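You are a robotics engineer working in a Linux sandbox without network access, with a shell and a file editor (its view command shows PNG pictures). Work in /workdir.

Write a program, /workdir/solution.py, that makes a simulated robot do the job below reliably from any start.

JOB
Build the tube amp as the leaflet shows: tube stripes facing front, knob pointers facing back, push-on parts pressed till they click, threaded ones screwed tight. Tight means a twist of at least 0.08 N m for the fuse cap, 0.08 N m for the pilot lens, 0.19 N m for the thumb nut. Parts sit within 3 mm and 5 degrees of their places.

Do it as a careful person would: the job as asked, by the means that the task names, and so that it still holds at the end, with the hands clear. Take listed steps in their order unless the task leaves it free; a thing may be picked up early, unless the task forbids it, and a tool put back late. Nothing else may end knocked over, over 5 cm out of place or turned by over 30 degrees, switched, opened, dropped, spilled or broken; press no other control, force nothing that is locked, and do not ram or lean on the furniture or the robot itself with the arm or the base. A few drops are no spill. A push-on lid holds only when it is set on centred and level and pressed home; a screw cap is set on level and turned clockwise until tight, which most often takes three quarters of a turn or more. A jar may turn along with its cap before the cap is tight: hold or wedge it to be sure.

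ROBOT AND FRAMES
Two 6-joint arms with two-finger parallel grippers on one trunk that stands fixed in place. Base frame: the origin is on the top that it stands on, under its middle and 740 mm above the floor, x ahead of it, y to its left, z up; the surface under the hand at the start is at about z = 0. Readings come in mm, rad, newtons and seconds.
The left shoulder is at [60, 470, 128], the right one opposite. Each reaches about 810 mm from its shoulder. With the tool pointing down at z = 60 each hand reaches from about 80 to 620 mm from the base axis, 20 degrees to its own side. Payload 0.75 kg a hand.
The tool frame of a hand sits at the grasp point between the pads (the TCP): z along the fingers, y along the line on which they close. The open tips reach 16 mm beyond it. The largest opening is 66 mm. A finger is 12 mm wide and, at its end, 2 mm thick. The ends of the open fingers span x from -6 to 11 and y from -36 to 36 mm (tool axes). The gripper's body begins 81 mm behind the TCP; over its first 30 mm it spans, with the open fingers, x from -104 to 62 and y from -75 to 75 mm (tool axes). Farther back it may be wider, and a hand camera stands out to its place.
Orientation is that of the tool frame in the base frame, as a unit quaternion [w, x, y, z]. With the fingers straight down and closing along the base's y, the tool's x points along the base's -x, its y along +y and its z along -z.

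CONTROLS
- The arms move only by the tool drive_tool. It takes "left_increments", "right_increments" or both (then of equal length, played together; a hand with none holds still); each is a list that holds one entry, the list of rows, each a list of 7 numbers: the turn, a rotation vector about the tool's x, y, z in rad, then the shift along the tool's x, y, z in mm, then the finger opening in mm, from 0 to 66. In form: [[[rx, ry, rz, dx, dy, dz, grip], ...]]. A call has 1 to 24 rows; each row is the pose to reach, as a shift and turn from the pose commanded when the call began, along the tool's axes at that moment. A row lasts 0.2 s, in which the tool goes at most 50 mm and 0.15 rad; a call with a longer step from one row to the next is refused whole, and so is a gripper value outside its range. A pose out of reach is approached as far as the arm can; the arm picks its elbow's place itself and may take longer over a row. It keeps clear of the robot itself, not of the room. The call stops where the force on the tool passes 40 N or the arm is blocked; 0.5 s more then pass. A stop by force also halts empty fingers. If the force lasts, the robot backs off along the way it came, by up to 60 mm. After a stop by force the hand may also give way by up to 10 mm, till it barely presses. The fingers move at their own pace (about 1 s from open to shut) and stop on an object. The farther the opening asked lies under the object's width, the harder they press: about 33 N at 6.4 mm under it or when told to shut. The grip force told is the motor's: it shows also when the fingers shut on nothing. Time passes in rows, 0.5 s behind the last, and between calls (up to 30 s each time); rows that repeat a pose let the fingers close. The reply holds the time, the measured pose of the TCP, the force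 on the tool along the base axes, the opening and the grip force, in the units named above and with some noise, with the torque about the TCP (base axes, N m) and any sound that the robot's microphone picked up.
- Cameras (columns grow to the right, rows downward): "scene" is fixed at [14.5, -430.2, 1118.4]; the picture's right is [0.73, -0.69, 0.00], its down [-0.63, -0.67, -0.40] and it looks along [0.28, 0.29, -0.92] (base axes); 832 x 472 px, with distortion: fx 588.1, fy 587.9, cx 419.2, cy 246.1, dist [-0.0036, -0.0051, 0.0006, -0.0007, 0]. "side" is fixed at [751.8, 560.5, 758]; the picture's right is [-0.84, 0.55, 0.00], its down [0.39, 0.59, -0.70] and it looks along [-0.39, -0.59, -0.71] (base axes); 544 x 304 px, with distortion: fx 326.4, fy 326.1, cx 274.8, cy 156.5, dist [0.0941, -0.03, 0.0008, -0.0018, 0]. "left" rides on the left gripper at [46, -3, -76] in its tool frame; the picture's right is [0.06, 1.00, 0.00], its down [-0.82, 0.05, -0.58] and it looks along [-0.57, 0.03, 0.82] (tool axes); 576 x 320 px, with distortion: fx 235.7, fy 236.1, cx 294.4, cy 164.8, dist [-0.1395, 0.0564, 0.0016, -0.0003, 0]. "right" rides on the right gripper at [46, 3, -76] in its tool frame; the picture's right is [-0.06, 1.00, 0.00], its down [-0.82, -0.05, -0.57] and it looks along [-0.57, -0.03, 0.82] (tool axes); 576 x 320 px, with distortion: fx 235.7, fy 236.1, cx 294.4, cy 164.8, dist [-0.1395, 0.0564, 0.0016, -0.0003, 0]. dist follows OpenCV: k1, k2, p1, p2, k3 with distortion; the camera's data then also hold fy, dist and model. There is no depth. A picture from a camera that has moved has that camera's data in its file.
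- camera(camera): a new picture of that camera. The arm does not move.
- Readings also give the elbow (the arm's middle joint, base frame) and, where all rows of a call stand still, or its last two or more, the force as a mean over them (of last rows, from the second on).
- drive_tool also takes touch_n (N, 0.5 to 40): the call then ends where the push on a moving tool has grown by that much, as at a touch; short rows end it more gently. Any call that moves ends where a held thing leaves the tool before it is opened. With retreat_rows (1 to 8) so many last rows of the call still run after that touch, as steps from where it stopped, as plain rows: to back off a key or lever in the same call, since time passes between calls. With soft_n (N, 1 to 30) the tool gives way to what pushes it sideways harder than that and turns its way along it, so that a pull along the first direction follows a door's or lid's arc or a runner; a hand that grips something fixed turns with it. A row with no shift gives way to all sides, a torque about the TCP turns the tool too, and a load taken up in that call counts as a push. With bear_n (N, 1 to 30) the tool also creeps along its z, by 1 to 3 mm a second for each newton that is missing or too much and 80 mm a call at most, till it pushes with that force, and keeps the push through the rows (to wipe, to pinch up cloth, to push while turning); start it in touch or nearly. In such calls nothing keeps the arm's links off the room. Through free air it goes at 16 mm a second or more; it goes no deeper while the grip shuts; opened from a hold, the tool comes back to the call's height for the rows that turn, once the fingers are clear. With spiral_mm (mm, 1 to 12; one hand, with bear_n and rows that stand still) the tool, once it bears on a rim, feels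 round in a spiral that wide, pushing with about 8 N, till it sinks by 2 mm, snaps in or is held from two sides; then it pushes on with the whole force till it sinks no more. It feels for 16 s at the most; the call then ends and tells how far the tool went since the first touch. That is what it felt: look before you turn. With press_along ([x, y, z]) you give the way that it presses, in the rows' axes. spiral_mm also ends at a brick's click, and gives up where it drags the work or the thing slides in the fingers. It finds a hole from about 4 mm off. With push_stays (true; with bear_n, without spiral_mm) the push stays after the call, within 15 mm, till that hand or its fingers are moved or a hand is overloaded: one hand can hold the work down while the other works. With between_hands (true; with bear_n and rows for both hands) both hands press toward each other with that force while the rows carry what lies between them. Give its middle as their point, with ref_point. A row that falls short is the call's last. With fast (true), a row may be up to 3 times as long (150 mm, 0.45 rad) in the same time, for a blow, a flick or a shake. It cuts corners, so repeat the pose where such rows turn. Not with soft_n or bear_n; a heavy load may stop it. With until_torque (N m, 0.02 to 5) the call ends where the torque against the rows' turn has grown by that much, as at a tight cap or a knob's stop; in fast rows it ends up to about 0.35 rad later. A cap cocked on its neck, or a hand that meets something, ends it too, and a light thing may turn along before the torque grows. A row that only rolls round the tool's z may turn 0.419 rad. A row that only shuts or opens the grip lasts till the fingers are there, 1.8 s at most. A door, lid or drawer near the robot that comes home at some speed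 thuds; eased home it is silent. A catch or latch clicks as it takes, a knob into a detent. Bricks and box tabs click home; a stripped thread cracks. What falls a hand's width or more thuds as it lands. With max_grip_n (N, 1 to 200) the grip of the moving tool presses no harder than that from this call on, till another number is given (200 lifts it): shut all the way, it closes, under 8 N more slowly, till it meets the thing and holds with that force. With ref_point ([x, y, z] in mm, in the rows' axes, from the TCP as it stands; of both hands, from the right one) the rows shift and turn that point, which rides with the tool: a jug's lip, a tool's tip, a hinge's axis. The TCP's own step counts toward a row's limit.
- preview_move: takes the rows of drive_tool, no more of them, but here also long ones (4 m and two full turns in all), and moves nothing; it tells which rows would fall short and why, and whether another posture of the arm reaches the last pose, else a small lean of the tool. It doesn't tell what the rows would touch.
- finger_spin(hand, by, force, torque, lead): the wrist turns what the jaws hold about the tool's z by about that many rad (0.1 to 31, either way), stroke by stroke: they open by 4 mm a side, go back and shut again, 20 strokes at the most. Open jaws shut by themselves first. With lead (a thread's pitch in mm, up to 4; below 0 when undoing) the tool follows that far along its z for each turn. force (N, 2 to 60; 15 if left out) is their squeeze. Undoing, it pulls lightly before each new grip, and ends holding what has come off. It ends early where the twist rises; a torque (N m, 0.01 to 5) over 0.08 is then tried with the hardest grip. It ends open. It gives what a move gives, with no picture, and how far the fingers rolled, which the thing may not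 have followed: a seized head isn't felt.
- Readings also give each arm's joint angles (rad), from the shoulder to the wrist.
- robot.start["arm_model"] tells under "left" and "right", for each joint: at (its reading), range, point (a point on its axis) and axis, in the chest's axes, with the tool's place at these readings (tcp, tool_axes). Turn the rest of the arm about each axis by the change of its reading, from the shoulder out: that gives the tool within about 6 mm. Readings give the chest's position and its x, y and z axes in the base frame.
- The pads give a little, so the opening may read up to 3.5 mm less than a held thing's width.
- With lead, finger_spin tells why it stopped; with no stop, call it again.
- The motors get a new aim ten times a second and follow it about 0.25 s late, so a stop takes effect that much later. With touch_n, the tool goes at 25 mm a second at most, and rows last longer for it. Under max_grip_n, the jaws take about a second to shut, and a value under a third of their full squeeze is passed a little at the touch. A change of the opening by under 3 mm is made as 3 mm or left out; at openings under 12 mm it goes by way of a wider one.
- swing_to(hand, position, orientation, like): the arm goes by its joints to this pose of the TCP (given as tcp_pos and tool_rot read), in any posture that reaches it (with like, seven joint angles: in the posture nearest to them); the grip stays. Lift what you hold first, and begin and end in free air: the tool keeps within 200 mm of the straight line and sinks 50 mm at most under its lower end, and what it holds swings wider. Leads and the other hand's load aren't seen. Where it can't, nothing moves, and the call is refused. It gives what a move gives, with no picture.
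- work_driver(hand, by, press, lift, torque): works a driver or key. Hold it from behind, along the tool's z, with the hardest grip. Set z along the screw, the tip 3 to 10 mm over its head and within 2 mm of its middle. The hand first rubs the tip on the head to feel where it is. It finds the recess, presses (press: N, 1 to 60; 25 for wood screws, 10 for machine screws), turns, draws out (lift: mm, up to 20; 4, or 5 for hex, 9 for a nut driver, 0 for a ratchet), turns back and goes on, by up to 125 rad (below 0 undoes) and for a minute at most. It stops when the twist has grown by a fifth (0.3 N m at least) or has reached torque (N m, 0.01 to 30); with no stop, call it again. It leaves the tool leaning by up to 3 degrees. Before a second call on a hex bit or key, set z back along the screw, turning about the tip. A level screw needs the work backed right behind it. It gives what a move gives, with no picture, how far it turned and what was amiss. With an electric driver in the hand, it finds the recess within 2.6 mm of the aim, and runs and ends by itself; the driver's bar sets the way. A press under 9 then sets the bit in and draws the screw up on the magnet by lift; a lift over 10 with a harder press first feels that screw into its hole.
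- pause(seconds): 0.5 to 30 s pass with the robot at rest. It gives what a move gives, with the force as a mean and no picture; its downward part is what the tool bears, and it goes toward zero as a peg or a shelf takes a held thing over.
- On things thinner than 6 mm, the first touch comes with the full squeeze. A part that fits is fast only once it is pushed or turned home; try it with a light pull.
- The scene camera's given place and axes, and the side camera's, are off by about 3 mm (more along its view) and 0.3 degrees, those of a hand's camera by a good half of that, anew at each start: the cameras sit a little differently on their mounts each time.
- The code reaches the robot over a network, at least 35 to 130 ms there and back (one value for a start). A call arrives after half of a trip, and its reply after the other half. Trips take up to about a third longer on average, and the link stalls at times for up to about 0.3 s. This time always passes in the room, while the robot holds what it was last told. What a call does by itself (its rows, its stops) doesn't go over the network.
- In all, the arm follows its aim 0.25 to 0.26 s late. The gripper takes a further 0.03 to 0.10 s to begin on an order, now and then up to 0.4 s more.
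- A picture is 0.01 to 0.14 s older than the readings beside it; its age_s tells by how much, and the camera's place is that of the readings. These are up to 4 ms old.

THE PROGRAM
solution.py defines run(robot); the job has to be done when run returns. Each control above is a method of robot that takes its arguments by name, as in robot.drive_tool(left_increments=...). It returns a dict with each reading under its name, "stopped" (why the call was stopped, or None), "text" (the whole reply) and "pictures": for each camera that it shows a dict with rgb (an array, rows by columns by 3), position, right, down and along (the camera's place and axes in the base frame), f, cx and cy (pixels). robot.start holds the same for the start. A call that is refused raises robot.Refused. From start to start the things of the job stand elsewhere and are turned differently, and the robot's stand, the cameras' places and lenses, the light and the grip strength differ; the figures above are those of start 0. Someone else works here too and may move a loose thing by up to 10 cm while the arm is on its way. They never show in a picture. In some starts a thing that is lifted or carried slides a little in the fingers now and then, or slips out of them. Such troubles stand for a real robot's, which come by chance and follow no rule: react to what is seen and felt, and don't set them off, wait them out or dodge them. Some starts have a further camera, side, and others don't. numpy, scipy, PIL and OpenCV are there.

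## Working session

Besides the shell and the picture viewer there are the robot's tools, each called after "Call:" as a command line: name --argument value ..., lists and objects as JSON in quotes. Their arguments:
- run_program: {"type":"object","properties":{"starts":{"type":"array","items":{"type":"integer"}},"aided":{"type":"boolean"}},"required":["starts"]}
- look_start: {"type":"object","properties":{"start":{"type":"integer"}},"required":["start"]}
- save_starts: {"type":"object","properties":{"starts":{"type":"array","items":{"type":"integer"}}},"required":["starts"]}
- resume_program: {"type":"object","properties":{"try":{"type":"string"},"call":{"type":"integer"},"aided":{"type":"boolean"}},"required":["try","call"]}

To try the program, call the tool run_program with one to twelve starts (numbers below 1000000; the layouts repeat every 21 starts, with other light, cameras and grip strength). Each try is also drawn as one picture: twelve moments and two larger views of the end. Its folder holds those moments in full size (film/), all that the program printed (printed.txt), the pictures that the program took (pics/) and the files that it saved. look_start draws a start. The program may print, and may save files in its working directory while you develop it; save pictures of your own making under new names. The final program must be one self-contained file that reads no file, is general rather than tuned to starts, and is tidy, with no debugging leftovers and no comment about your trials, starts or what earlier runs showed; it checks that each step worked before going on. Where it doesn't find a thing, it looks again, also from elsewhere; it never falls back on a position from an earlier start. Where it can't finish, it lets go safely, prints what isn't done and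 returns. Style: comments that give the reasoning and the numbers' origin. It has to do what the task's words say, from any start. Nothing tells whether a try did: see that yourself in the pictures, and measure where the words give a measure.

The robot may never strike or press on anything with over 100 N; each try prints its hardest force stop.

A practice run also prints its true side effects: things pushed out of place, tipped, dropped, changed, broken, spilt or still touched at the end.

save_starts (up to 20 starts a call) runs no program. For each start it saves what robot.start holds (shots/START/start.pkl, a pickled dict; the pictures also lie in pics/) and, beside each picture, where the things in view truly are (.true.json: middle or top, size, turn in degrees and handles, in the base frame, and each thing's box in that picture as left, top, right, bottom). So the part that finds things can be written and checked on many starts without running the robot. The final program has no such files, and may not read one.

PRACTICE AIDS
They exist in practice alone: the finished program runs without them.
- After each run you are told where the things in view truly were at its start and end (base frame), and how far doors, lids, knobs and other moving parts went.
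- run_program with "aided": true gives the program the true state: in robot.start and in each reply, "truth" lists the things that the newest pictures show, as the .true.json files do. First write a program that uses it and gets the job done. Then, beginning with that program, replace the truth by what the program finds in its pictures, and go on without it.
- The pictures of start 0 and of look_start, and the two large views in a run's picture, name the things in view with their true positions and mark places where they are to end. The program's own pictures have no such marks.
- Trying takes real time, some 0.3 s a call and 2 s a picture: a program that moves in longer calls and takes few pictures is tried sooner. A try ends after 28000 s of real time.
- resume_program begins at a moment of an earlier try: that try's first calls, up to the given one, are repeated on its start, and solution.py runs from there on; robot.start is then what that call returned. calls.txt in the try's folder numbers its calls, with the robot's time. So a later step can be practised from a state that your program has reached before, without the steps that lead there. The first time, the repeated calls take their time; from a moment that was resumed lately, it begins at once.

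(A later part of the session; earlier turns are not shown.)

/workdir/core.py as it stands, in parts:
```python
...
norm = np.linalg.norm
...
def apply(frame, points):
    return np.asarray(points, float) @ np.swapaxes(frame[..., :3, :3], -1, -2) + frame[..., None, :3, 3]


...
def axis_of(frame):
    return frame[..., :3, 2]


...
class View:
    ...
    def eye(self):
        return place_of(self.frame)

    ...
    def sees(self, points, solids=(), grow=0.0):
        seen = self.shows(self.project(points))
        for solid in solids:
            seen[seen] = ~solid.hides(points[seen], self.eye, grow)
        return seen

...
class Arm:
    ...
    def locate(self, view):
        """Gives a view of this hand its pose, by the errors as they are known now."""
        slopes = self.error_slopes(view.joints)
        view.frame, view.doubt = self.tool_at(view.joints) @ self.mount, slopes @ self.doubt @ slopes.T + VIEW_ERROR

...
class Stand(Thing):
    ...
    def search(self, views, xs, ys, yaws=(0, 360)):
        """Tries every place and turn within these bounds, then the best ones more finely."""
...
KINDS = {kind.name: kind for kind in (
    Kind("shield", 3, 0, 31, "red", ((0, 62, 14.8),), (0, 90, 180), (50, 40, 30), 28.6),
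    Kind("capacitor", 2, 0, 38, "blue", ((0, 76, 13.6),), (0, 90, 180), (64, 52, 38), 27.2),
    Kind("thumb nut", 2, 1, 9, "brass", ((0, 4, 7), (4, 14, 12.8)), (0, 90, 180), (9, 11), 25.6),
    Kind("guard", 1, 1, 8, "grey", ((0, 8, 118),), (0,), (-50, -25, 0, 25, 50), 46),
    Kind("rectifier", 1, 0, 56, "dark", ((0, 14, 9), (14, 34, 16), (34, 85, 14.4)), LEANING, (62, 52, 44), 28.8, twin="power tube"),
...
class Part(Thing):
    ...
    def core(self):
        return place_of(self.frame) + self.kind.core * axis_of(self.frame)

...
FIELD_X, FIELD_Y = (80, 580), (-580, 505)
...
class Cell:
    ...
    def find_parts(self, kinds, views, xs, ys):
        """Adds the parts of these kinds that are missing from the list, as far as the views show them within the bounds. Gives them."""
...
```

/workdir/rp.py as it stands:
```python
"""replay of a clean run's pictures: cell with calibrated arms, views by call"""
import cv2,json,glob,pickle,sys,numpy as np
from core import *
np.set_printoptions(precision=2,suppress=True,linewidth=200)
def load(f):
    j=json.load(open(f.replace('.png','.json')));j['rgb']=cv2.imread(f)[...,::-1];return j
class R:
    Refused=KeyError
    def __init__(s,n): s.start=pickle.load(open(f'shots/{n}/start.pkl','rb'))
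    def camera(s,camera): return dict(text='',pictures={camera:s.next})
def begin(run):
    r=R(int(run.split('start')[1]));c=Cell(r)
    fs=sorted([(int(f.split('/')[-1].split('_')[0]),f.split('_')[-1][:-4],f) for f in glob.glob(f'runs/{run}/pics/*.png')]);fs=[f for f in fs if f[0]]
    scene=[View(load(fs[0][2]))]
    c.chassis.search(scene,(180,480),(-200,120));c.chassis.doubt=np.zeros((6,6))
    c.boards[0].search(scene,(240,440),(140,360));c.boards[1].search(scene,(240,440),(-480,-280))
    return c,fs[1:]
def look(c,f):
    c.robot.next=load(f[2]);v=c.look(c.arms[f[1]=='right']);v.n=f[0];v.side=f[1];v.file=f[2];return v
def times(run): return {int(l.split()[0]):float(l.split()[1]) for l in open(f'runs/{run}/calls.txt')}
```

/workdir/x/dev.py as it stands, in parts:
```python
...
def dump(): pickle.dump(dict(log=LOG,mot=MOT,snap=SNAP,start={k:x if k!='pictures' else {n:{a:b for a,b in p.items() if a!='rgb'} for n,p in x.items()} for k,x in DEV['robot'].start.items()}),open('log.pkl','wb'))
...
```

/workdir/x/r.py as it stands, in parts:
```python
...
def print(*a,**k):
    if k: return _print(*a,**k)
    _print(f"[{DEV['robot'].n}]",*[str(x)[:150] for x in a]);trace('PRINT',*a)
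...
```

Call:
run_program --starts '[251,252,253,254,255,256,257,286]' --aided false

```text
start 251: the program ran to its end; ended at 3110 s after 1443 calls; force stops 0; side effects: none; picture: runs/053_start251/film.png
truly, at the start (base frame, mm): amp chassis middle [286.0, -33.0, 90.0], turned 14.0 degrees; tube guard middle [340.0, -405.0, 24.0], turned 0.0 degrees; small tube middle [229.0, 360.0, 38.0], turned -90.0 degrees; tube shield middle [378.0, 515.0, 15.0], turned 75.0 degrees; small tube middle [229.0, 298.0, 38.0], turned -90.0 degrees; tube shield middle [352.0, 237.0, 23.0], turned -113.0 degrees; small tube middle [229.0, 236.0, 38.0], turned -90.0 degrees; tube shield middle [419.0, 313.0, 23.0], turned -174.0 degrees; power tube middle [293.0, 298.0, 56.0], turned -65.0 degrees; power tube middle [293.0, 236.0, 56.0], turned -125.0 degrees; rectifier tube middle [293.0, 360.0, 52.0], turned -75.0 degrees; filter capacitor middle [366.0, 142.0, 14.0], turned 41.0 degrees; filter capacitor middle [423.0, 393.0, 22.0], turned -56.0 degrees; amp knob middle [245.0, -277.0, 17.0], turned -140.0 degrees; amp knob middle [305.0, -277.0, 17.0], turned -60.0 degrees; amp knob middle [365.0, -277.0, 17.0], turned -20.0 degrees
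truly, at the end (base frame, mm): amp chassis middle [286.0, -33.0, 90.0], turned 14.0 degrees; tube guard middle [285.0, -34.0, 164.0], turned 14.0 degrees; small tube middle [289.0, -94.0, 86.0], turned 154.0 degrees; tube shield middle [244.0, -105.0, 87.0], turned -171.0 degrees; small tube middle [200.0, -117.0, 86.0], turned -161.0 degrees; tube shield middle [200.0, -117.0, 87.0], turned -153.0 degrees; small tube middle [244.0, -105.0, 86.0], turned 167.0 degrees; tube shield middle [289.0, -94.0, 87.0], turned 101.0 degrees; power tube middle [229.0, -47.0, 103.0], turned 13.0 degrees; power tube middle [286.0, -33.0, 103.0], turned 13.0 degrees; rectifier tube middle [342.0, -19.0, 99.0], turned 14.0 degrees; filter capacitor middle [296.0, 46.0, 94.0], turned 54.0 degrees; filter capacitor middle [239.0, 32.0, 94.0], turned 78.0 degrees; amp knob middle [336.0, -95.0, 68.0], turned 15.0 degrees; amp knob middle [412.0, -75.0, 68.0], turned 16.0 degrees; amp knob middle [374.0, -85.0, 68.0], turned 12.0 degrees
Trouble: the power tube faces the wrong way.
The amp is built.

start 252: the program ran to its end; ended at 2791 s after 1312 calls; force stops 0; side effects: none; picture: runs/053_start252/film.png
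truly, at the start (base frame, mm): amp chassis middle [307.0, -47.0, 90.0], turned 5.0 degrees; tube guard middle [351.0, -458.0, 24.0], turned -1.0 degrees; small tube middle [244.0, 307.0, 38.0], turned -90.0 degrees; tube shield middle [435.0, 213.0, 23.0], turned -47.0 degrees; small tube middle [244.0, 245.0, 38.0], turned -90.0 degrees; tube shield middle [427.0, 325.0, 23.0], turned 166.0 degrees; small tube middle [244.0, 183.0, 38.0], turned -90.0 degrees; tube shield middle [372.0, 183.0, 39.0], turned -90.0 degrees; power tube middle [308.0, 245.0, 56.0], turned -65.0 degrees; power tube middle [308.0, 183.0, 56.0], turned -125.0 degrees; rectifier tube middle [308.0, 307.0, 52.0], turned -75.0 degrees; filter capacitor middle [398.0, 279.0, 22.0], turned 79.0 degrees; filter capacitor middle [432.0, 157.0, 22.0], turned 144.0 degrees; amp knob middle [257.0, -329.0, 17.0], turned -141.0 degrees; amp knob middle [317.0, -330.0, 17.0], turned -61.0 degrees; amp knob middle [377.0, -330.0, 17.0], turned -21.0 degrees
truly, at the end (base frame, mm): amp chassis middle [307.0, -47.0, 90.0], turned 5.0 degrees; tube guard middle [307.0, -48.0, 164.0], turned 5.0 degrees; small tube middle [301.0, -108.0, 86.0], turned -172.0 degrees; tube shield middle [301.0, -108.0, 87.0], turned 98.0 degrees; small tube middle [255.0, -112.0, 86.0], turned 77.0 degrees; tube shield middle [209.0, -117.0, 87.0], turned -178.0 degrees; small tube middle [209.0, -117.0, 86.0], turned -95.0 degrees; tube shield middle [255.0, -112.0, 87.0], turned -148.0 degrees; power tube middle [307.0, -47.0, 103.0], turned 6.0 degrees; power tube middle [250.0, -53.0, 103.0], turned 6.0 degrees; rectifier tube middle [365.0, -42.0, 99.0], turned 5.0 degrees; filter capacitor middle [272.0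, 24.0, 94.0], turned 38.0 degrees; filter capacitor middle [330.0, 29.0, 94.0], turned 39.0 degrees; amp knob middle [387.0, -113.0, 68.0], turned 4.0 degrees; amp knob middle [348.0, -116.0, 68.0], turned 6.0 degrees; amp knob middle [425.0, -109.0, 68.0], turned 6.0 degrees
The amp is built.

start 253: the program ran to its end; ended at 2866 s after 1286 calls; force stops 0; side effects: none; picture: runs/053_start253/film.png
truly, at the start (base frame, mm): amp chassis middle [283.0, -89.0, 90.0], turned -175.0 degrees; tube guard middle [340.0, -455.0, 24.0], turned 0.0 degrees; small tube middle [236.0, 312.0, 38.0], turned -94.0 degrees; tube shield middle [455.0, 329.0, 23.0], turned -160.0 degrees; small tube middle [232.0, 250.0, 38.0], turned -94.0 degrees; tube shield middle [466.0, 276.0, 22.0], turned 0.0 degrees; small tube middle [228.0, 188.0, 38.0], turned -94.0 degrees; tube shield middle [447.0, 196.0, 23.0], turned 55.0 degrees; power tube middle [296.0, 246.0, 56.0], turned -69.0 degrees; power tube middle [292.0, 184.0, 56.0], turned -129.0 degrees; rectifier tube middle [300.0, 308.0, 52.0], turned -79.0 degrees; filter capacitor middle [387.0, 148.0, 22.0], turned 15.0 degrees; filter capacitor middle [362.0, 360.0, 19.0], turned -110.0 degrees; amp knob middle [259.0, -314.0, 17.0], turned -156.0 degrees; amp knob middle [305.0, -327.0, 17.0], turned -60.0 degrees; amp knob middle [354.0, -328.0, 17.0], turned 33.0 degrees
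truly, at the end (base frame, mm): amp chassis middle [283.0, -88.0, 90.0], turned -175.0 degrees; tube guard middle [284.0, -88.0, 164.0], turned 5.0 degrees; small tube middle [289.0, -28.0, 86.0], turned -166.0 degrees; tube shield middle [335.0, -24.0, 87.0], turned 116.0 degrees; small tube middle [381.0, -20.0, 86.0], turned -94.0 degrees; tube shield middle [289.0, -28.0, 87.0], turned 126.0 degrees; small tube middle [335.0, -23.0, 86.0], turned -130.0 degrees; tube shield middle [381.0, -20.0, 87.0], turned 31.0 degrees; power tube middle [340.0, -83.0, 103.0], turned -174.0 degrees; power tube middle [283.0, -88.0, 103.0], turned -174.0 degrees; rectifier tube middle [225.0, -94.0, 99.0], turned -174.0 degrees; filter capacitor middle [318.0, -160.0, 94.0], turned 129.0 degrees; filter capacitor middle [260.0, -165.0, 94.0], turned -88.0 degrees; amp knob middle [242.0, -20.0, 68.0], turned -175.0 degrees; amp knob middle [165.0, -27.0, 68.0], turned -176.0 degrees; amp knob middle [204.0, -23.0, 68.0], turned -175.0 degrees
Trouble: the shield has levered another part out.
The amp is built.

start 254: the program ran to its end; ended at 2839 s after 1249 calls; force stops 0; side effects: none; picture: runs/053_start254/film.png
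truly, at the start (base frame, mm): amp chassis middle [325.0, -75.0, 90.0], turned -90.0 degrees; tube guard middle [340.0, -455.0, 24.0], turned 0.0 degrees; small tube middle [244.0, 307.0, 38.0], turned -90.0 degrees; tube shield middle [418.0, 159.0, 23.0], turned -138.0 degrees; small tube middle [244.0, 245.0, 38.0], turned -90.0 degrees; tube shield middle [352.0, 297.0, 23.0], turned -177.0 degrees; small tube middle [244.0, 183.0, 38.0], turned -90.0 degrees; tube shield middle [352.0, 151.0, 23.0], turned -123.0 degrees; power tube middle [308.0, 245.0, 56.0], turned -65.0 degrees; power tube middle [242.0, 126.0, 15.0], turned 91.0 degrees; rectifier tube middle [308.0, 307.0, 52.0], turned -75.0 degrees; filter capacitor middle [428.0, 249.0, 22.0], turned -120.0 degrees; filter capacitor middle [429.0, 324.0, 22.0], turned -155.0 degrees; amp knob middle [247.0, -314.0, 17.0], turned -143.0 degrees; amp knob middle [305.0, -327.0, 17.0], turned -60.0 degrees; amp knob middle [365.0, -327.0, 17.0], turned -20.0 degrees
truly, at the end (base frame, mm): amp chassis middle [325.0, -75.0, 90.0], turned -90.0 degrees; tube guard middle [325.0, -75.0, 164.0], turned 90.0 degrees; small tube middle [265.0, 29.0, 86.0], turned -34.0 degrees; tube shield middle [265.0, -17.0, 87.0], turned 118.0 degrees; small tube middle [265.0, -63.0, 86.0], turned -178.0 degrees; tube shield middle [265.0, -63.0, 87.0], turned 145.0 degrees; small tube middle [265.0, -17.0, 86.0], turned 79.0 degrees; tube shield middle [265.0, 29.0, 87.0], turned -170.0 degrees; power tube middle [325.0, -17.0, 103.0], turned -90.0 degrees; power tube middle [325.0, -75.0, 103.0], turned -90.0 degrees; rectifier tube middle [325.0, -133.0, 99.0], turned -89.0 degrees; filter capacitor middle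 [399.0, -46.0, 94.0], turned -77.0 degrees; filter capacitor middle [399.0, -104.0, 94.0], turned 97.0 degrees; amp knob middle [253.0, -109.0, 68.0], turned -90.0 degrees; amp knob middle [253.0, -148.0, 68.0], turned -93.0 degrees; amp knob middle [253.0, -187.0, 68.0], turned -91.0 degrees
Trouble: the right arm can't go straight there.
The amp is built.

start 255: the program ran to its end; ended at 2740 s after 1210 calls; force stops 0; side effects: none; picture: runs/053_start255/film.png
truly, at the start (base frame, mm): amp chassis middle [268.0, -109.0, 90.0], turned 165.0 degrees; tube guard middle [340.0, -455.0, 24.0], turned 0.0 degrees; small tube middle [244.0, 307.0, 38.0], turned -90.0 degrees; tube shield middle [372.0, 307.0, 39.0], turned -90.0 degrees; small tube middle [244.0, 245.0, 38.0], turned -90.0 degrees; tube shield middle [415.0, 338.0, 23.0], turned -179.0 degrees; small tube middle [244.0, 183.0, 38.0], turned -90.0 degrees; tube shield middle [372.0, 183.0, 39.0], turned -90.0 degrees; power tube middle [308.0, 245.0, 56.0], turned -65.0 degrees; power tube middle [308.0, 183.0, 56.0], turned -125.0 degrees; rectifier tube middle [308.0, 307.0, 52.0], turned -75.0 degrees; filter capacitor middle [424.0, 237.0, 22.0], turned 85.0 degrees; filter capacitor middle [456.0, 186.0, 22.0], turned -78.0 degrees; amp knob middle [264.0, -338.0, 17.0], turned 3.0 degrees; amp knob middle [305.0, -327.0, 17.0], turned -60.0 degrees; amp knob middle [352.0, -339.0, 17.0], turned 170.0 degrees
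truly, at the end (base frame, mm): amp chassis middle [268.0, -110.0, 90.0], turned 165.0 degrees; tube guard middle [267.0, -110.0, 164.0], turned 165.0 degrees; small tube middle [295.0, -55.0, 86.0], turned -159.0 degrees; tube shield middle [384.0, -79.0, 87.0], turned -16.0 degrees; small tube middle [340.0, -67.0, 86.0], turned -168.0 degrees; tube shield middle [340.0, -67.0, 87.0], turned 101.0 degrees; small tube middle [384.0, -79.0, 86.0], turned -129.0 degrees; tube shield middle [295.0, -55.0, 87.0], turned -133.0 degrees; power tube middle [268.0, -110.0, 103.0], turned 164.0 degrees; power tube middle [324.0, -125.0, 103.0], turned 166.0 degrees; rectifier tube middle [212.0, -95.0, 99.0], turned 164.0 degrees; filter capacitor middle [221.0, -174.0, 94.0], turned 59.0 degrees; filter capacitor middle [277.0, -189.0, 94.0], turned 114.0 degrees; amp knob middle [179.0, -11.0, 68.0], turned 166.0 degrees; amp knob middle [216.0, -21.0, 68.0], turned 166.0 degrees; amp knob middle [254.0, -31.0, 68.0], turned 165.0 degrees
Trouble: the left arm was stopped on its way: stopped in row 5 (left hand): the held thing left the tool; the commanded pose is now the measured one.
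The amp is built.

start 256: the program ran to its end; ended at 3643 s after 1597 calls; force stops 2, the hardest at 43 N; side effects: none; picture: runs/053_start256/film.png
truly, at the start (base frame, mm): amp chassis middle [304.0, -70.0, 90.0], turned -85.0 degrees; tube guard middle [343.0, -455.0, 24.0], turned 1.0 degrees; small tube middle [233.0, 313.0, 38.0], turned -92.0 degrees; tube shield middle [361.0, 307.0, 39.0], turned -92.0 degrees; small tube middle [231.0, 251.0, 38.0], turned -92.0 degrees; tube shield middle [376.0, 247.0, 23.0], turned 32.0 degrees; small tube middle [228.0, 189.0, 38.0], turned -92.0 degrees; tube shield middle [356.0, 183.0, 39.0], turned -92.0 degrees; power tube middle [295.0, 248.0, 56.0], turned -67.0 degrees; power tube middle [292.0, 186.0, 56.0], turned -127.0 degrees; rectifier tube middle [306.0, 463.0, 15.0], turned 103.0 degrees; filter capacitor middle [415.0, 327.0, 22.0], turned 141.0 degrees; filter capacitor middle [421.0, 212.0, 46.0], turned -92.0 degrees; amp knob middle [246.0, -329.0, 17.0], turned -139.0 degrees; amp knob middle [306.0, -327.0, 17.0], turned -59.0 degrees; amp knob middle [366.0, -326.0, 17.0], turned -19.0 degrees
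truly, at the end (base frame, mm): amp chassis middle [304.0, -70.0, 90.0], turned -85.0 degrees; tube guard middle [304.0, -69.0, 164.0], turned -84.0 degrees; small tube middle [235.0, 28.0, 86.0], turned -5.0 degrees; tube shield middle [235.0, 28.0, 87.0], turned 14.0 degrees; small tube middle [239.0, -18.0, 86.0], turned 127.0 degrees; tube shield middle [243.0, -63.0, 87.0], turned 138.0 degrees; small tube middle [243.0, -64.0, 86.0], turned 9.0 degrees; tube shield middle [239.0, -18.0, 87.0], turned 144.0 degrees; power tube middle [299.0, -12.0, 103.0], turned -86.0 degrees; power tube middle [304.0, -70.0, 103.0], turned -85.0 degrees; rectifier tube middle [310.0, -127.0, 99.0], turned -85.0 degrees; filter capacitor middle [381.0, -92.0, 94.0], turned 96.0 degrees; filter capacitor middle [375.0, -34.0, 94.0], turned 31.0 degrees; amp knob middle [243.0, -188.0, 68.0], turned -84.0 degrees; amp knob middle [239.0, -149.0, 68.0], turned -85.0 degrees; amp knob middle [236.0, -110.0, 68.0], turned -85.0 degrees
Trouble: the knob has not gone home.
Trouble: a rectifier is not where it seemed to be.
Trouble: no rectifier is to be seen.
Trouble: the rectifier does not go into its place.
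The amp is built.

start 257: the program ran to its end; ended at 2901 s after 1277 calls; force stops 0; side effects: none; picture: runs/053_start257/film.png
truly, at the start (base frame, mm): amp chassis middle [300.0, -33.0, 90.0], turned -15.0 degrees; tube guard middle [330.0, -447.0, 24.0], turned -2.0 degrees; small tube middle [244.0, 307.0, 38.0], turned -90.0 degrees; tube shield middle [432.0, 234.0, 23.0], turned 95.0 degrees; small tube middle [244.0, 245.0, 38.0], turned -90.0 degrees; tube shield middle [372.0, 245.0, 39.0], turned -90.0 degrees; small tube middle [244.0, 183.0, 38.0], turned -90.0 degrees; tube shield middle [372.0, 183.0, 39.0], turned -90.0 degrees; power tube middle [308.0, 245.0, 56.0], turned -65.0 degrees; power tube middle [308.0, 183.0, 56.0], turned -125.0 degrees; rectifier tube middle [308.0, 307.0, 52.0], turned -75.0 degrees; filter capacitor middle [425.0, 415.0, 14.0], turned -85.0 degrees; filter capacitor middle [486.0, 190.0, 19.0], turned 55.0 degrees; amp knob middle [240.0, -316.0, 17.0], turned -142.0 degrees; amp knob middle [300.0, -318.0, 17.0], turned -62.0 degrees; amp knob middle [360.0, -320.0, 17.0], turned -22.0 degrees
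truly, at the end (base frame, mm): amp chassis middle [300.0, -33.0, 90.0], turned -15.0 degrees; tube guard middle [300.0, -34.0, 164.0], turned 165.0 degrees; small tube middle [184.0, -64.0, 86.0], turned -107.0 degrees; tube shield middle [184.0, -64.0, 87.0], turned 160.0 degrees; small tube middle [272.0, -88.0, 86.0], turned -141.0 degrees; tube shield middle [272.0, -88.0, 87.0], turned 56.0 degrees; small tube middle [228.0, -76.0, 86.0], turned -1.0 degrees; tube shield middle [228.0, -76.0, 87.0], turned 41.0 degrees; power tube middle [300.0, -33.0, 103.0], turned -15.0 degrees; power tube middle [243.0, -18.0, 103.0], turned -17.0 degrees; rectifier tube middle [356.0, -48.0, 99.0], turned -16.0 degrees; filter capacitor middle [291.0, 46.0, 94.0], turned 154.0 degrees; filter capacitor middle [347.0, 31.0, 94.0], turned 170.0 degrees; amp knob middle [351.0, -122.0, 68.0], turned -14.0 degrees; amp knob middle [389.0, -132.0, 68.0], turned -14.0 degrees; amp knob middle [314.0, -112.0, 68.0], turned -15.0 degrees
Trouble: a thumb nut is not where it seemed to be.
The amp is built.

start 286: the program ran to its end; ended at 2649 s after 1228 calls; force stops 1, the hardest at 40 N; side effects: none; picture: runs/053_start286/film.png
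truly, at the start (base frame, mm): amp chassis middle [325.0, -75.0, 90.0], turned -90.0 degrees; tube guard middle [340.0, -455.0, 24.0], turned 0.0 degrees; small tube middle [244.0, 307.0, 38.0], turned -90.0 degrees; tube shield middle [388.0, 326.0, 23.0], turned 80.0 degrees; small tube middle [244.0, 245.0, 38.0], turned -90.0 degrees; tube shield middle [372.0, 245.0, 39.0], turned -90.0 degrees; small tube middle [244.0, 183.0, 38.0], turned -90.0 degrees; tube shield middle [380.0, 139.0, 22.0], turned -123.0 degrees; power tube middle [308.0, 245.0, 56.0], turned -65.0 degrees; power tube middle [308.0, 183.0, 56.0], turned -125.0 degrees; rectifier tube middle [308.0, 307.0, 52.0], turned -75.0 degrees; filter capacitor middle [459.0, 283.0, 22.0], turned -77.0 degrees; filter capacitor middle [460.0, 150.0, 22.0], turned -18.0 degrees; amp knob middle [245.0, -327.0, 17.0], turned -140.0 degrees; amp knob middle [305.0, -327.0, 17.0], turned -60.0 degrees; amp knob middle [355.0, -338.0, 17.0], turned 104.0 degrees
truly, at the end (base frame, mm): amp chassis middle [325.0, -75.0, 90.0], turned -90.0 degrees; tube guard middle [326.0, -76.0, 164.0], turned -90.0 degrees; small tube middle [266.0, -17.0, 86.0], turned 120.0 degrees; tube shield middle [265.0, -17.0, 87.0], turned 173.0 degrees; small tube middle [265.0, -63.0, 86.0], turned 163.0 degrees; tube shield middle [265.0, 29.0, 87.0], turned 63.0 degrees; small tube middle [265.0, 29.0, 86.0], turned -49.0 degrees; tube shield middle [265.0, -63.0, 87.0], turned 107.0 degrees; power tube middle [325.0, -75.0, 103.0], turned -91.0 degrees; power tube middle [325.0, -17.0, 103.0], turned -90.0 degrees; rectifier tube middle [325.0, -133.0, 99.0], turned -90.0 degrees; filter capacitor middle [399.0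, -104.0, 94.0], turned 65.0 degrees; filter capacitor middle [399.0, -46.0, 94.0], turned -81.0 degrees; amp knob middle [253.0, -148.0, 68.0], turned -90.0 degrees; amp knob middle [253.0, -187.0, 68.0], turned -89.0 degrees; amp knob middle [253.0, -109.0, 68.0], turned -90.0 degrees
Trouble: the left arm can't go straight there.
Trouble: the right arm was stopped on its way: stopped in row 4 (right hand): the held thing left the tool; the commanded pose is now the measured one.
The amp is built.
```

```bash
cd /workdir && python3 - <<'EOF'
import cv2,glob,numpy as np
ims=[]
for s in (251,252,253,254,255,256,257,286):
    f=sorted(glob.glob(f'runs/053_start{s}/film/*.png'))[-1];im=cv2.imread(f);h,w=im.shape[:2]
    c=im[int(h*.30):int(h*.85),int(w*.30):int(w*.64)];c=cv2.resize(c,(400,int(400*c.shape[0]/c.shape[1])),interpolation=cv2.INTER_CUBIC)
    cv2.putText(c,str(s),(5,20),0,.7,(0,255,255),2);ims.append(c)
print(im.shape)
cv2.imwrite('/tmp/a.png',np.vstack([np.hstack(ims[:4]),np.hstack(ims[4:])]))
ims=[]
for s in (251,252,253,254,255,256,257,286):
    fs=sorted([f for f in glob.glob(f'runs/053_start{s}/pics/*.png') if 'scene' not in f],key=lambda f:int(f.split('/')[-1].split('_')[0]))
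    c=cv2.imread(fs[-1])[:, 88:488].copy();cv2.putText(c,str(s),(5,20),0,.7,(0,255,255),2);ims.append(c)
cv2.imwrite('/tmp/b.png',np.vstack([np.hstack(ims[:4]),np.hstack(ims[4:])]))
EOF
```

```text
(400, 640, 3)
```

View /tmp/a.png

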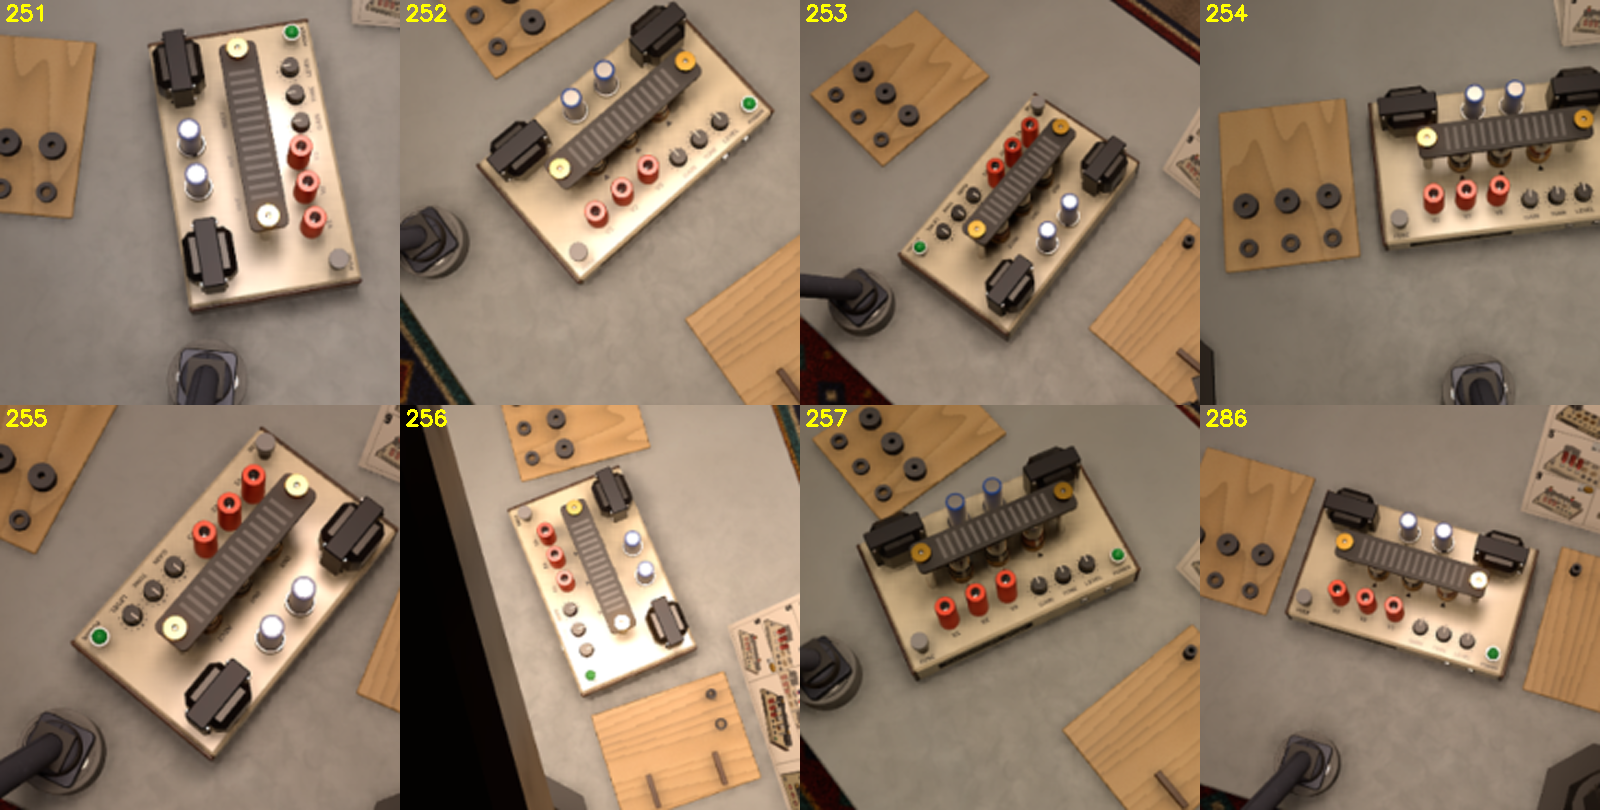

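View /tmp/b.png

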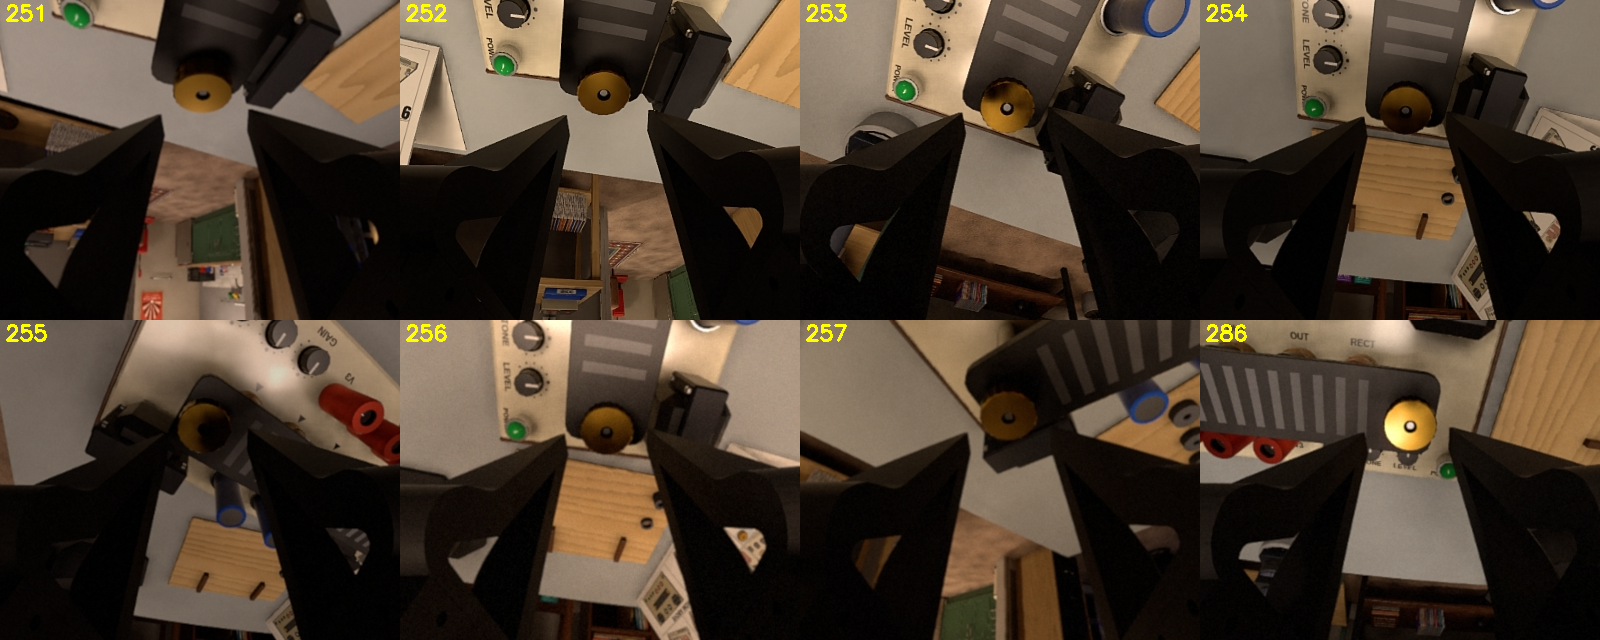

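```bash
cd /workdir && python3 - <<'EOF'
import cv2,glob,numpy as np
fs=sorted(glob.glob('runs/053_start256/pics/*.png'),key=lambda f:int(f.split('/')[-1].split('_')[0]))
print([f.split('/')[-1] for f in fs if 'scene' in f])
sc=[f for f in fs if 'scene' in f]
ims=[]
for f in sc[1:7]:
    c=cv2.resize(cv2.imread(f),(640,363));cv2.putText(c,f.split('/')[-1],(5,20),0,.7,(0,255,255),2);ims.append(c)
while len(ims)<6: ims.append(0*ims[0])
cv2.imwrite('/tmp/a.png',np.vstack([np.hstack(ims[i:i+2]) for i in (0,2,4)]))
EOF
```

```text
['000_scene.png', '005_scene.png', '491_scene.png', '710_scene.png', '1146_scene.png', '1310_scene.png']
```

View /tmp/a.png

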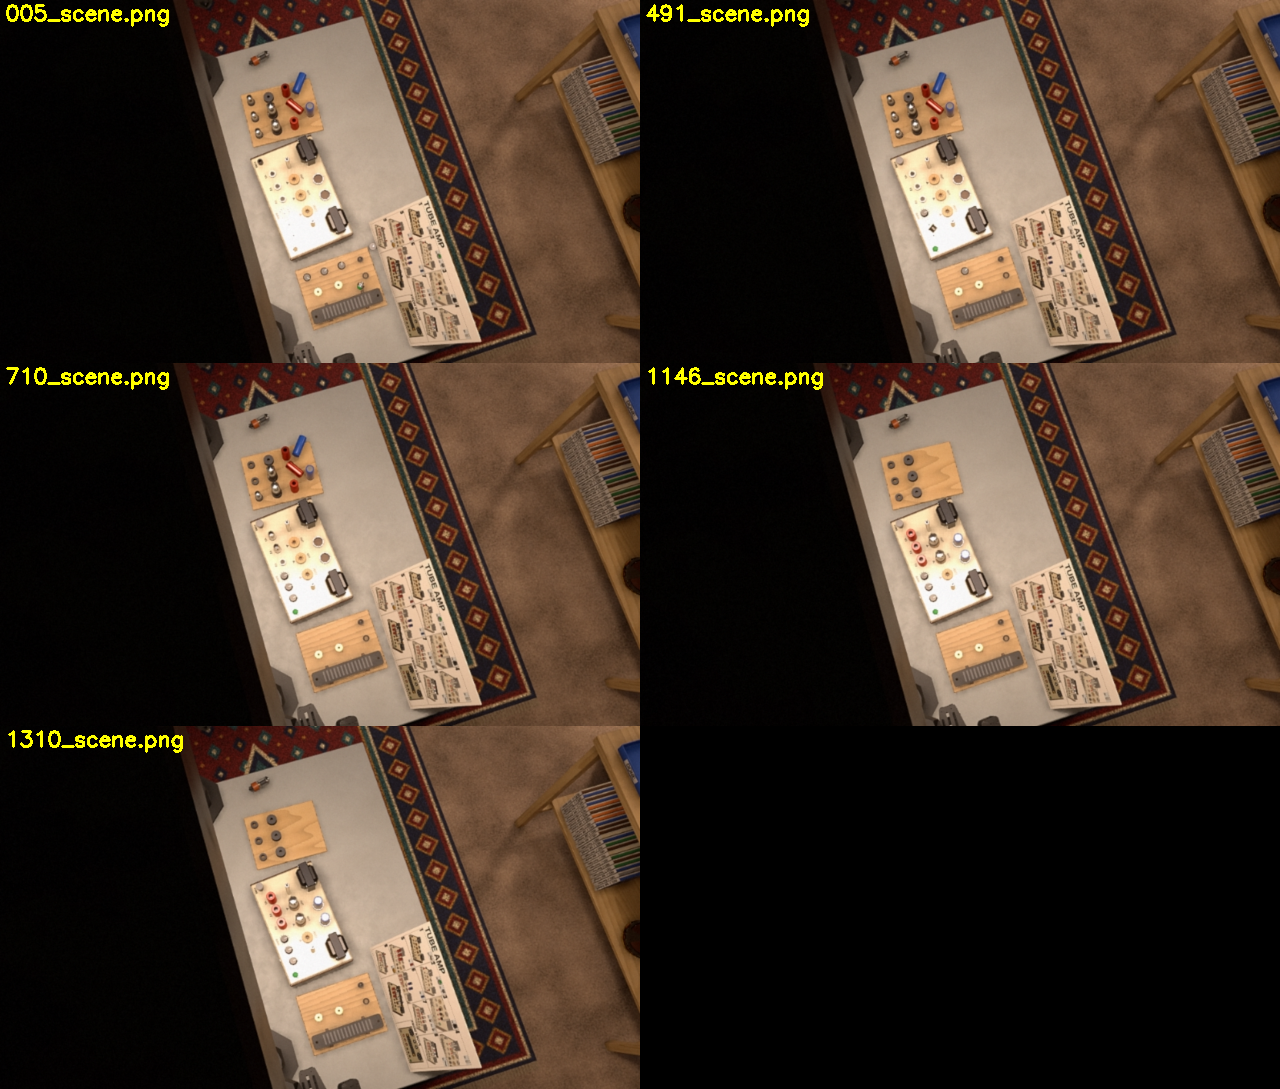

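Call:
save_starts --starts '[256]'

```text
shots/256: start.pkl, pics/000_scene.true.json, pics/000_right.true.json, pics/000_left.true.json, pics/000_side.true.json
```

```bash
cd /workdir && cat > t143.py <<'EOF'
from rp import *
import time
c,fs=begin('053_start256')
print(' '.join(f"{f[0]}{f[1][0]}" for f in fs if 690<f[0]<900));print(' '.join(f"{f[0]}{f[1][0]}" for f in fs if 1130<f[0]<1400));print(' '.join(f"{f[0]}{f[1][0]}" for f in fs if f[0]<150))
V=[look(c,f) for f in fs if f[0]<135 and f[1]!='scene']
for v in V: c.arms[v.side=='right'].locate(v)
pickle.dump((c,V),open('/tmp/c256.pkl','wb'))
EOF
python3 t143.py
```

```text
692l 695l 697l 699l 701l 704l 706l 708l 710s 713l 715l 717l 722l 725l 727l 730l 737l 739l 748l 751l 754l 757l 764l 766l 776l 796l 810r 814l 816l 818l 825l 827l 835l 870l 872l 882l
1135l 1141r 1143r 1146s 1148l 1150l 1152l 1156l 1158l 1160l 1164l 1166l 1168l 1171l 1173l 1175l 1178l 1183r 1185r 1189r 1191r 1193r 1195r 1199r 1201r 1204r 1206r 1208r 1210r 1214r 1218l 1221l 1224l 1226l 1228l 1231l 1234l 1237l 1239l 1241l 1243l 1245l 1255l 1257l 1266l 1268l 1277l 1279l 1288l 1290l 1300l 1304l 1310s 1313l 1315l 1318l 1320l 1323l 1326l 1328l 1330l 1338l 1340l 1352l 1355l 1358l 1361l 1363l 1366l 1374l 1376l 1390l 1395r 1397r
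9l 15l 19l 23l 25l 29l 33l 35l 38l 43l 45l 49l 52l 54l 57l 59l 61l 64l 69l 75l 77l 84r 89r 94r 99r 102r 105r 110r 112r 116r 118r 124r 126r 129r 133r 136r 138r 141r 143r 148r
```

```bash
cd /workdir && cat > t144.py <<'EOF'
from rp import *
import time
c,fs=begin('053_start256')
V=[look(c,f) for f in fs if f[0]<130 and f[1]!='scene']
for v in V: c.arms[v.side=='right'].locate(v)
c.leaflet.search([v for v in V if v.eye[1]<-150],(460,580),(-480,-340),(-16,17))
print([ (v.n) for v in V if v.sees(np.array([[306,463,15.]]),[])[0] and norm(v.eye-[306,463,15])<450])
import core
sk=core.seek
def s2(kind,*a):
    r=sk(kind,*a)
    if kind.name in('rectifier','power tube'):
        print(kind.name)
        for s,f in r[:8]: print('  ',round(s,2),apply(f,[kind.core*Z])[0].round(),axis_of(f))
        print('   near truth',[(round(s,2),apply(f,[kind.core*Z])[0].round(),axis_of(f)) for s,f in r if norm(apply(f,[kind.core*Z])[0]-[306,463,15])<40][:3])
    return r
core.seek=s2
c.find_parts(KINDS.values(),V,FIELD_X,FIELD_Y)
for p in c.parts: print(p.kind.name,p.core.round(),axis_of(p.frame))
ims=[]
for f in fs:
    if 690<f[0]<740 and f[1]!='scene':
        i=cv2.resize(cv2.imread(f[2]),(400,222));cv2.putText(i,str(f[0]),(5,20),0,.7,(0,255,255),2);ims.append(i)
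ims+=[0*ims[0]]*4
cv2.imwrite('/tmp/a.png',np.vstack([np.hstack(ims[i:i+4]) for i in range(0,len(ims)-3,4)]))
EOF
python3 t144.py
```

```text
[43, 45, 52, 64, 69]
rectifier
   0.29 [287. 186.  67.] [-0.04 -0.05  1.  ]
   0.23 [291. 248.  66.] [0.01 0.12 0.99]
   0.16 [ 236. -324.   21.] [0.07 1.   0.02]
   0.16 [ 245. -324.   21.] [ 0.89  0.46 -0.01]
   0.15 [ 244. -320.   20.] [-0.72 -0.69 -0.03]
   0.15 [ 241. -325.   20.] [ 0.83 -0.56 -0.06]
   0.14 [ 347. -320.   19.] [ 0.87 -0.49 -0.03]
   0.14 [ 356. -324.   22.] [-0.51  0.86  0.  ]
   near truth []
power tube
   0.48 [291. 247.  70.] [0.07 0.   1.  ]
   0.3 [ 327. -454.   87.] [-0.09  0.13  0.99]
   0.25 [ 320. -454.   91.] [-0.04  0.01  1.  ]
   0.23 [ 356. -442.   89.] [-0.04 -0.06  1.  ]
   0.2 [ 362. -443.   55.] [-0.87 -0.32  0.37]
   0.18 [ 380. -423.   95.] [-0.05  0.01  1.  ]
   0.18 [292. 259.  46.] [ 0.02 -0.93 -0.36]
   0.17 [ 386. -423.   35.] [-0.8   0.52 -0.3 ]
   near truth []
shield [358. 306.  40.] [-0.   -0.01  1.  ]
shield [351. 183.  40.] [ 0.02 -0.03  1.  ]
shield [372. 246.  23.] [ 0.53 -0.85  0.01]
capacitor [415. 327.  23.] [ 0.59  0.8  -0.13]
capacitor [416. 210.  48.] [ 0.01 -0.    1.  ]
thumb nut [ 328. -383.   17.] [-0.05 -0.03  1.  ]
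thumb nut [ 258. -385.   17.] [0.04 0.1  0.99]
guard [ 334. -455.   28.] [ 0. -0.  1.]
rectifier [287. 186.  67.] [-0.04 -0.05  1.  ]
power tube [291. 247.  70.] [0.07 0.   1.  ]
power tube [ 327. -454.   87.] [-0.09  0.13  0.99]
small tube [223. 189.  57.] [-0.06  0.01  1.  ]
small tube [231. 312.  56.] [ 0.04 -0.05  1.  ]
small tube [227. 251.  56.] [-0.01 -0.04  1.  ]
knob [ 238. -330.   19.] [ 0.04 -0.11  0.99]
knob [ 298. -328.   20.] [0.06 0.05 1.  ]
knob [ 358. -327.   19.] [0.03 0.05 1.  ]
pilot lens [ 393. -410.   21.] [-0.76 -0.61  0.24]
fuse cap [ 349. -445.   33.] [-0.02  0.1  -0.99]
```

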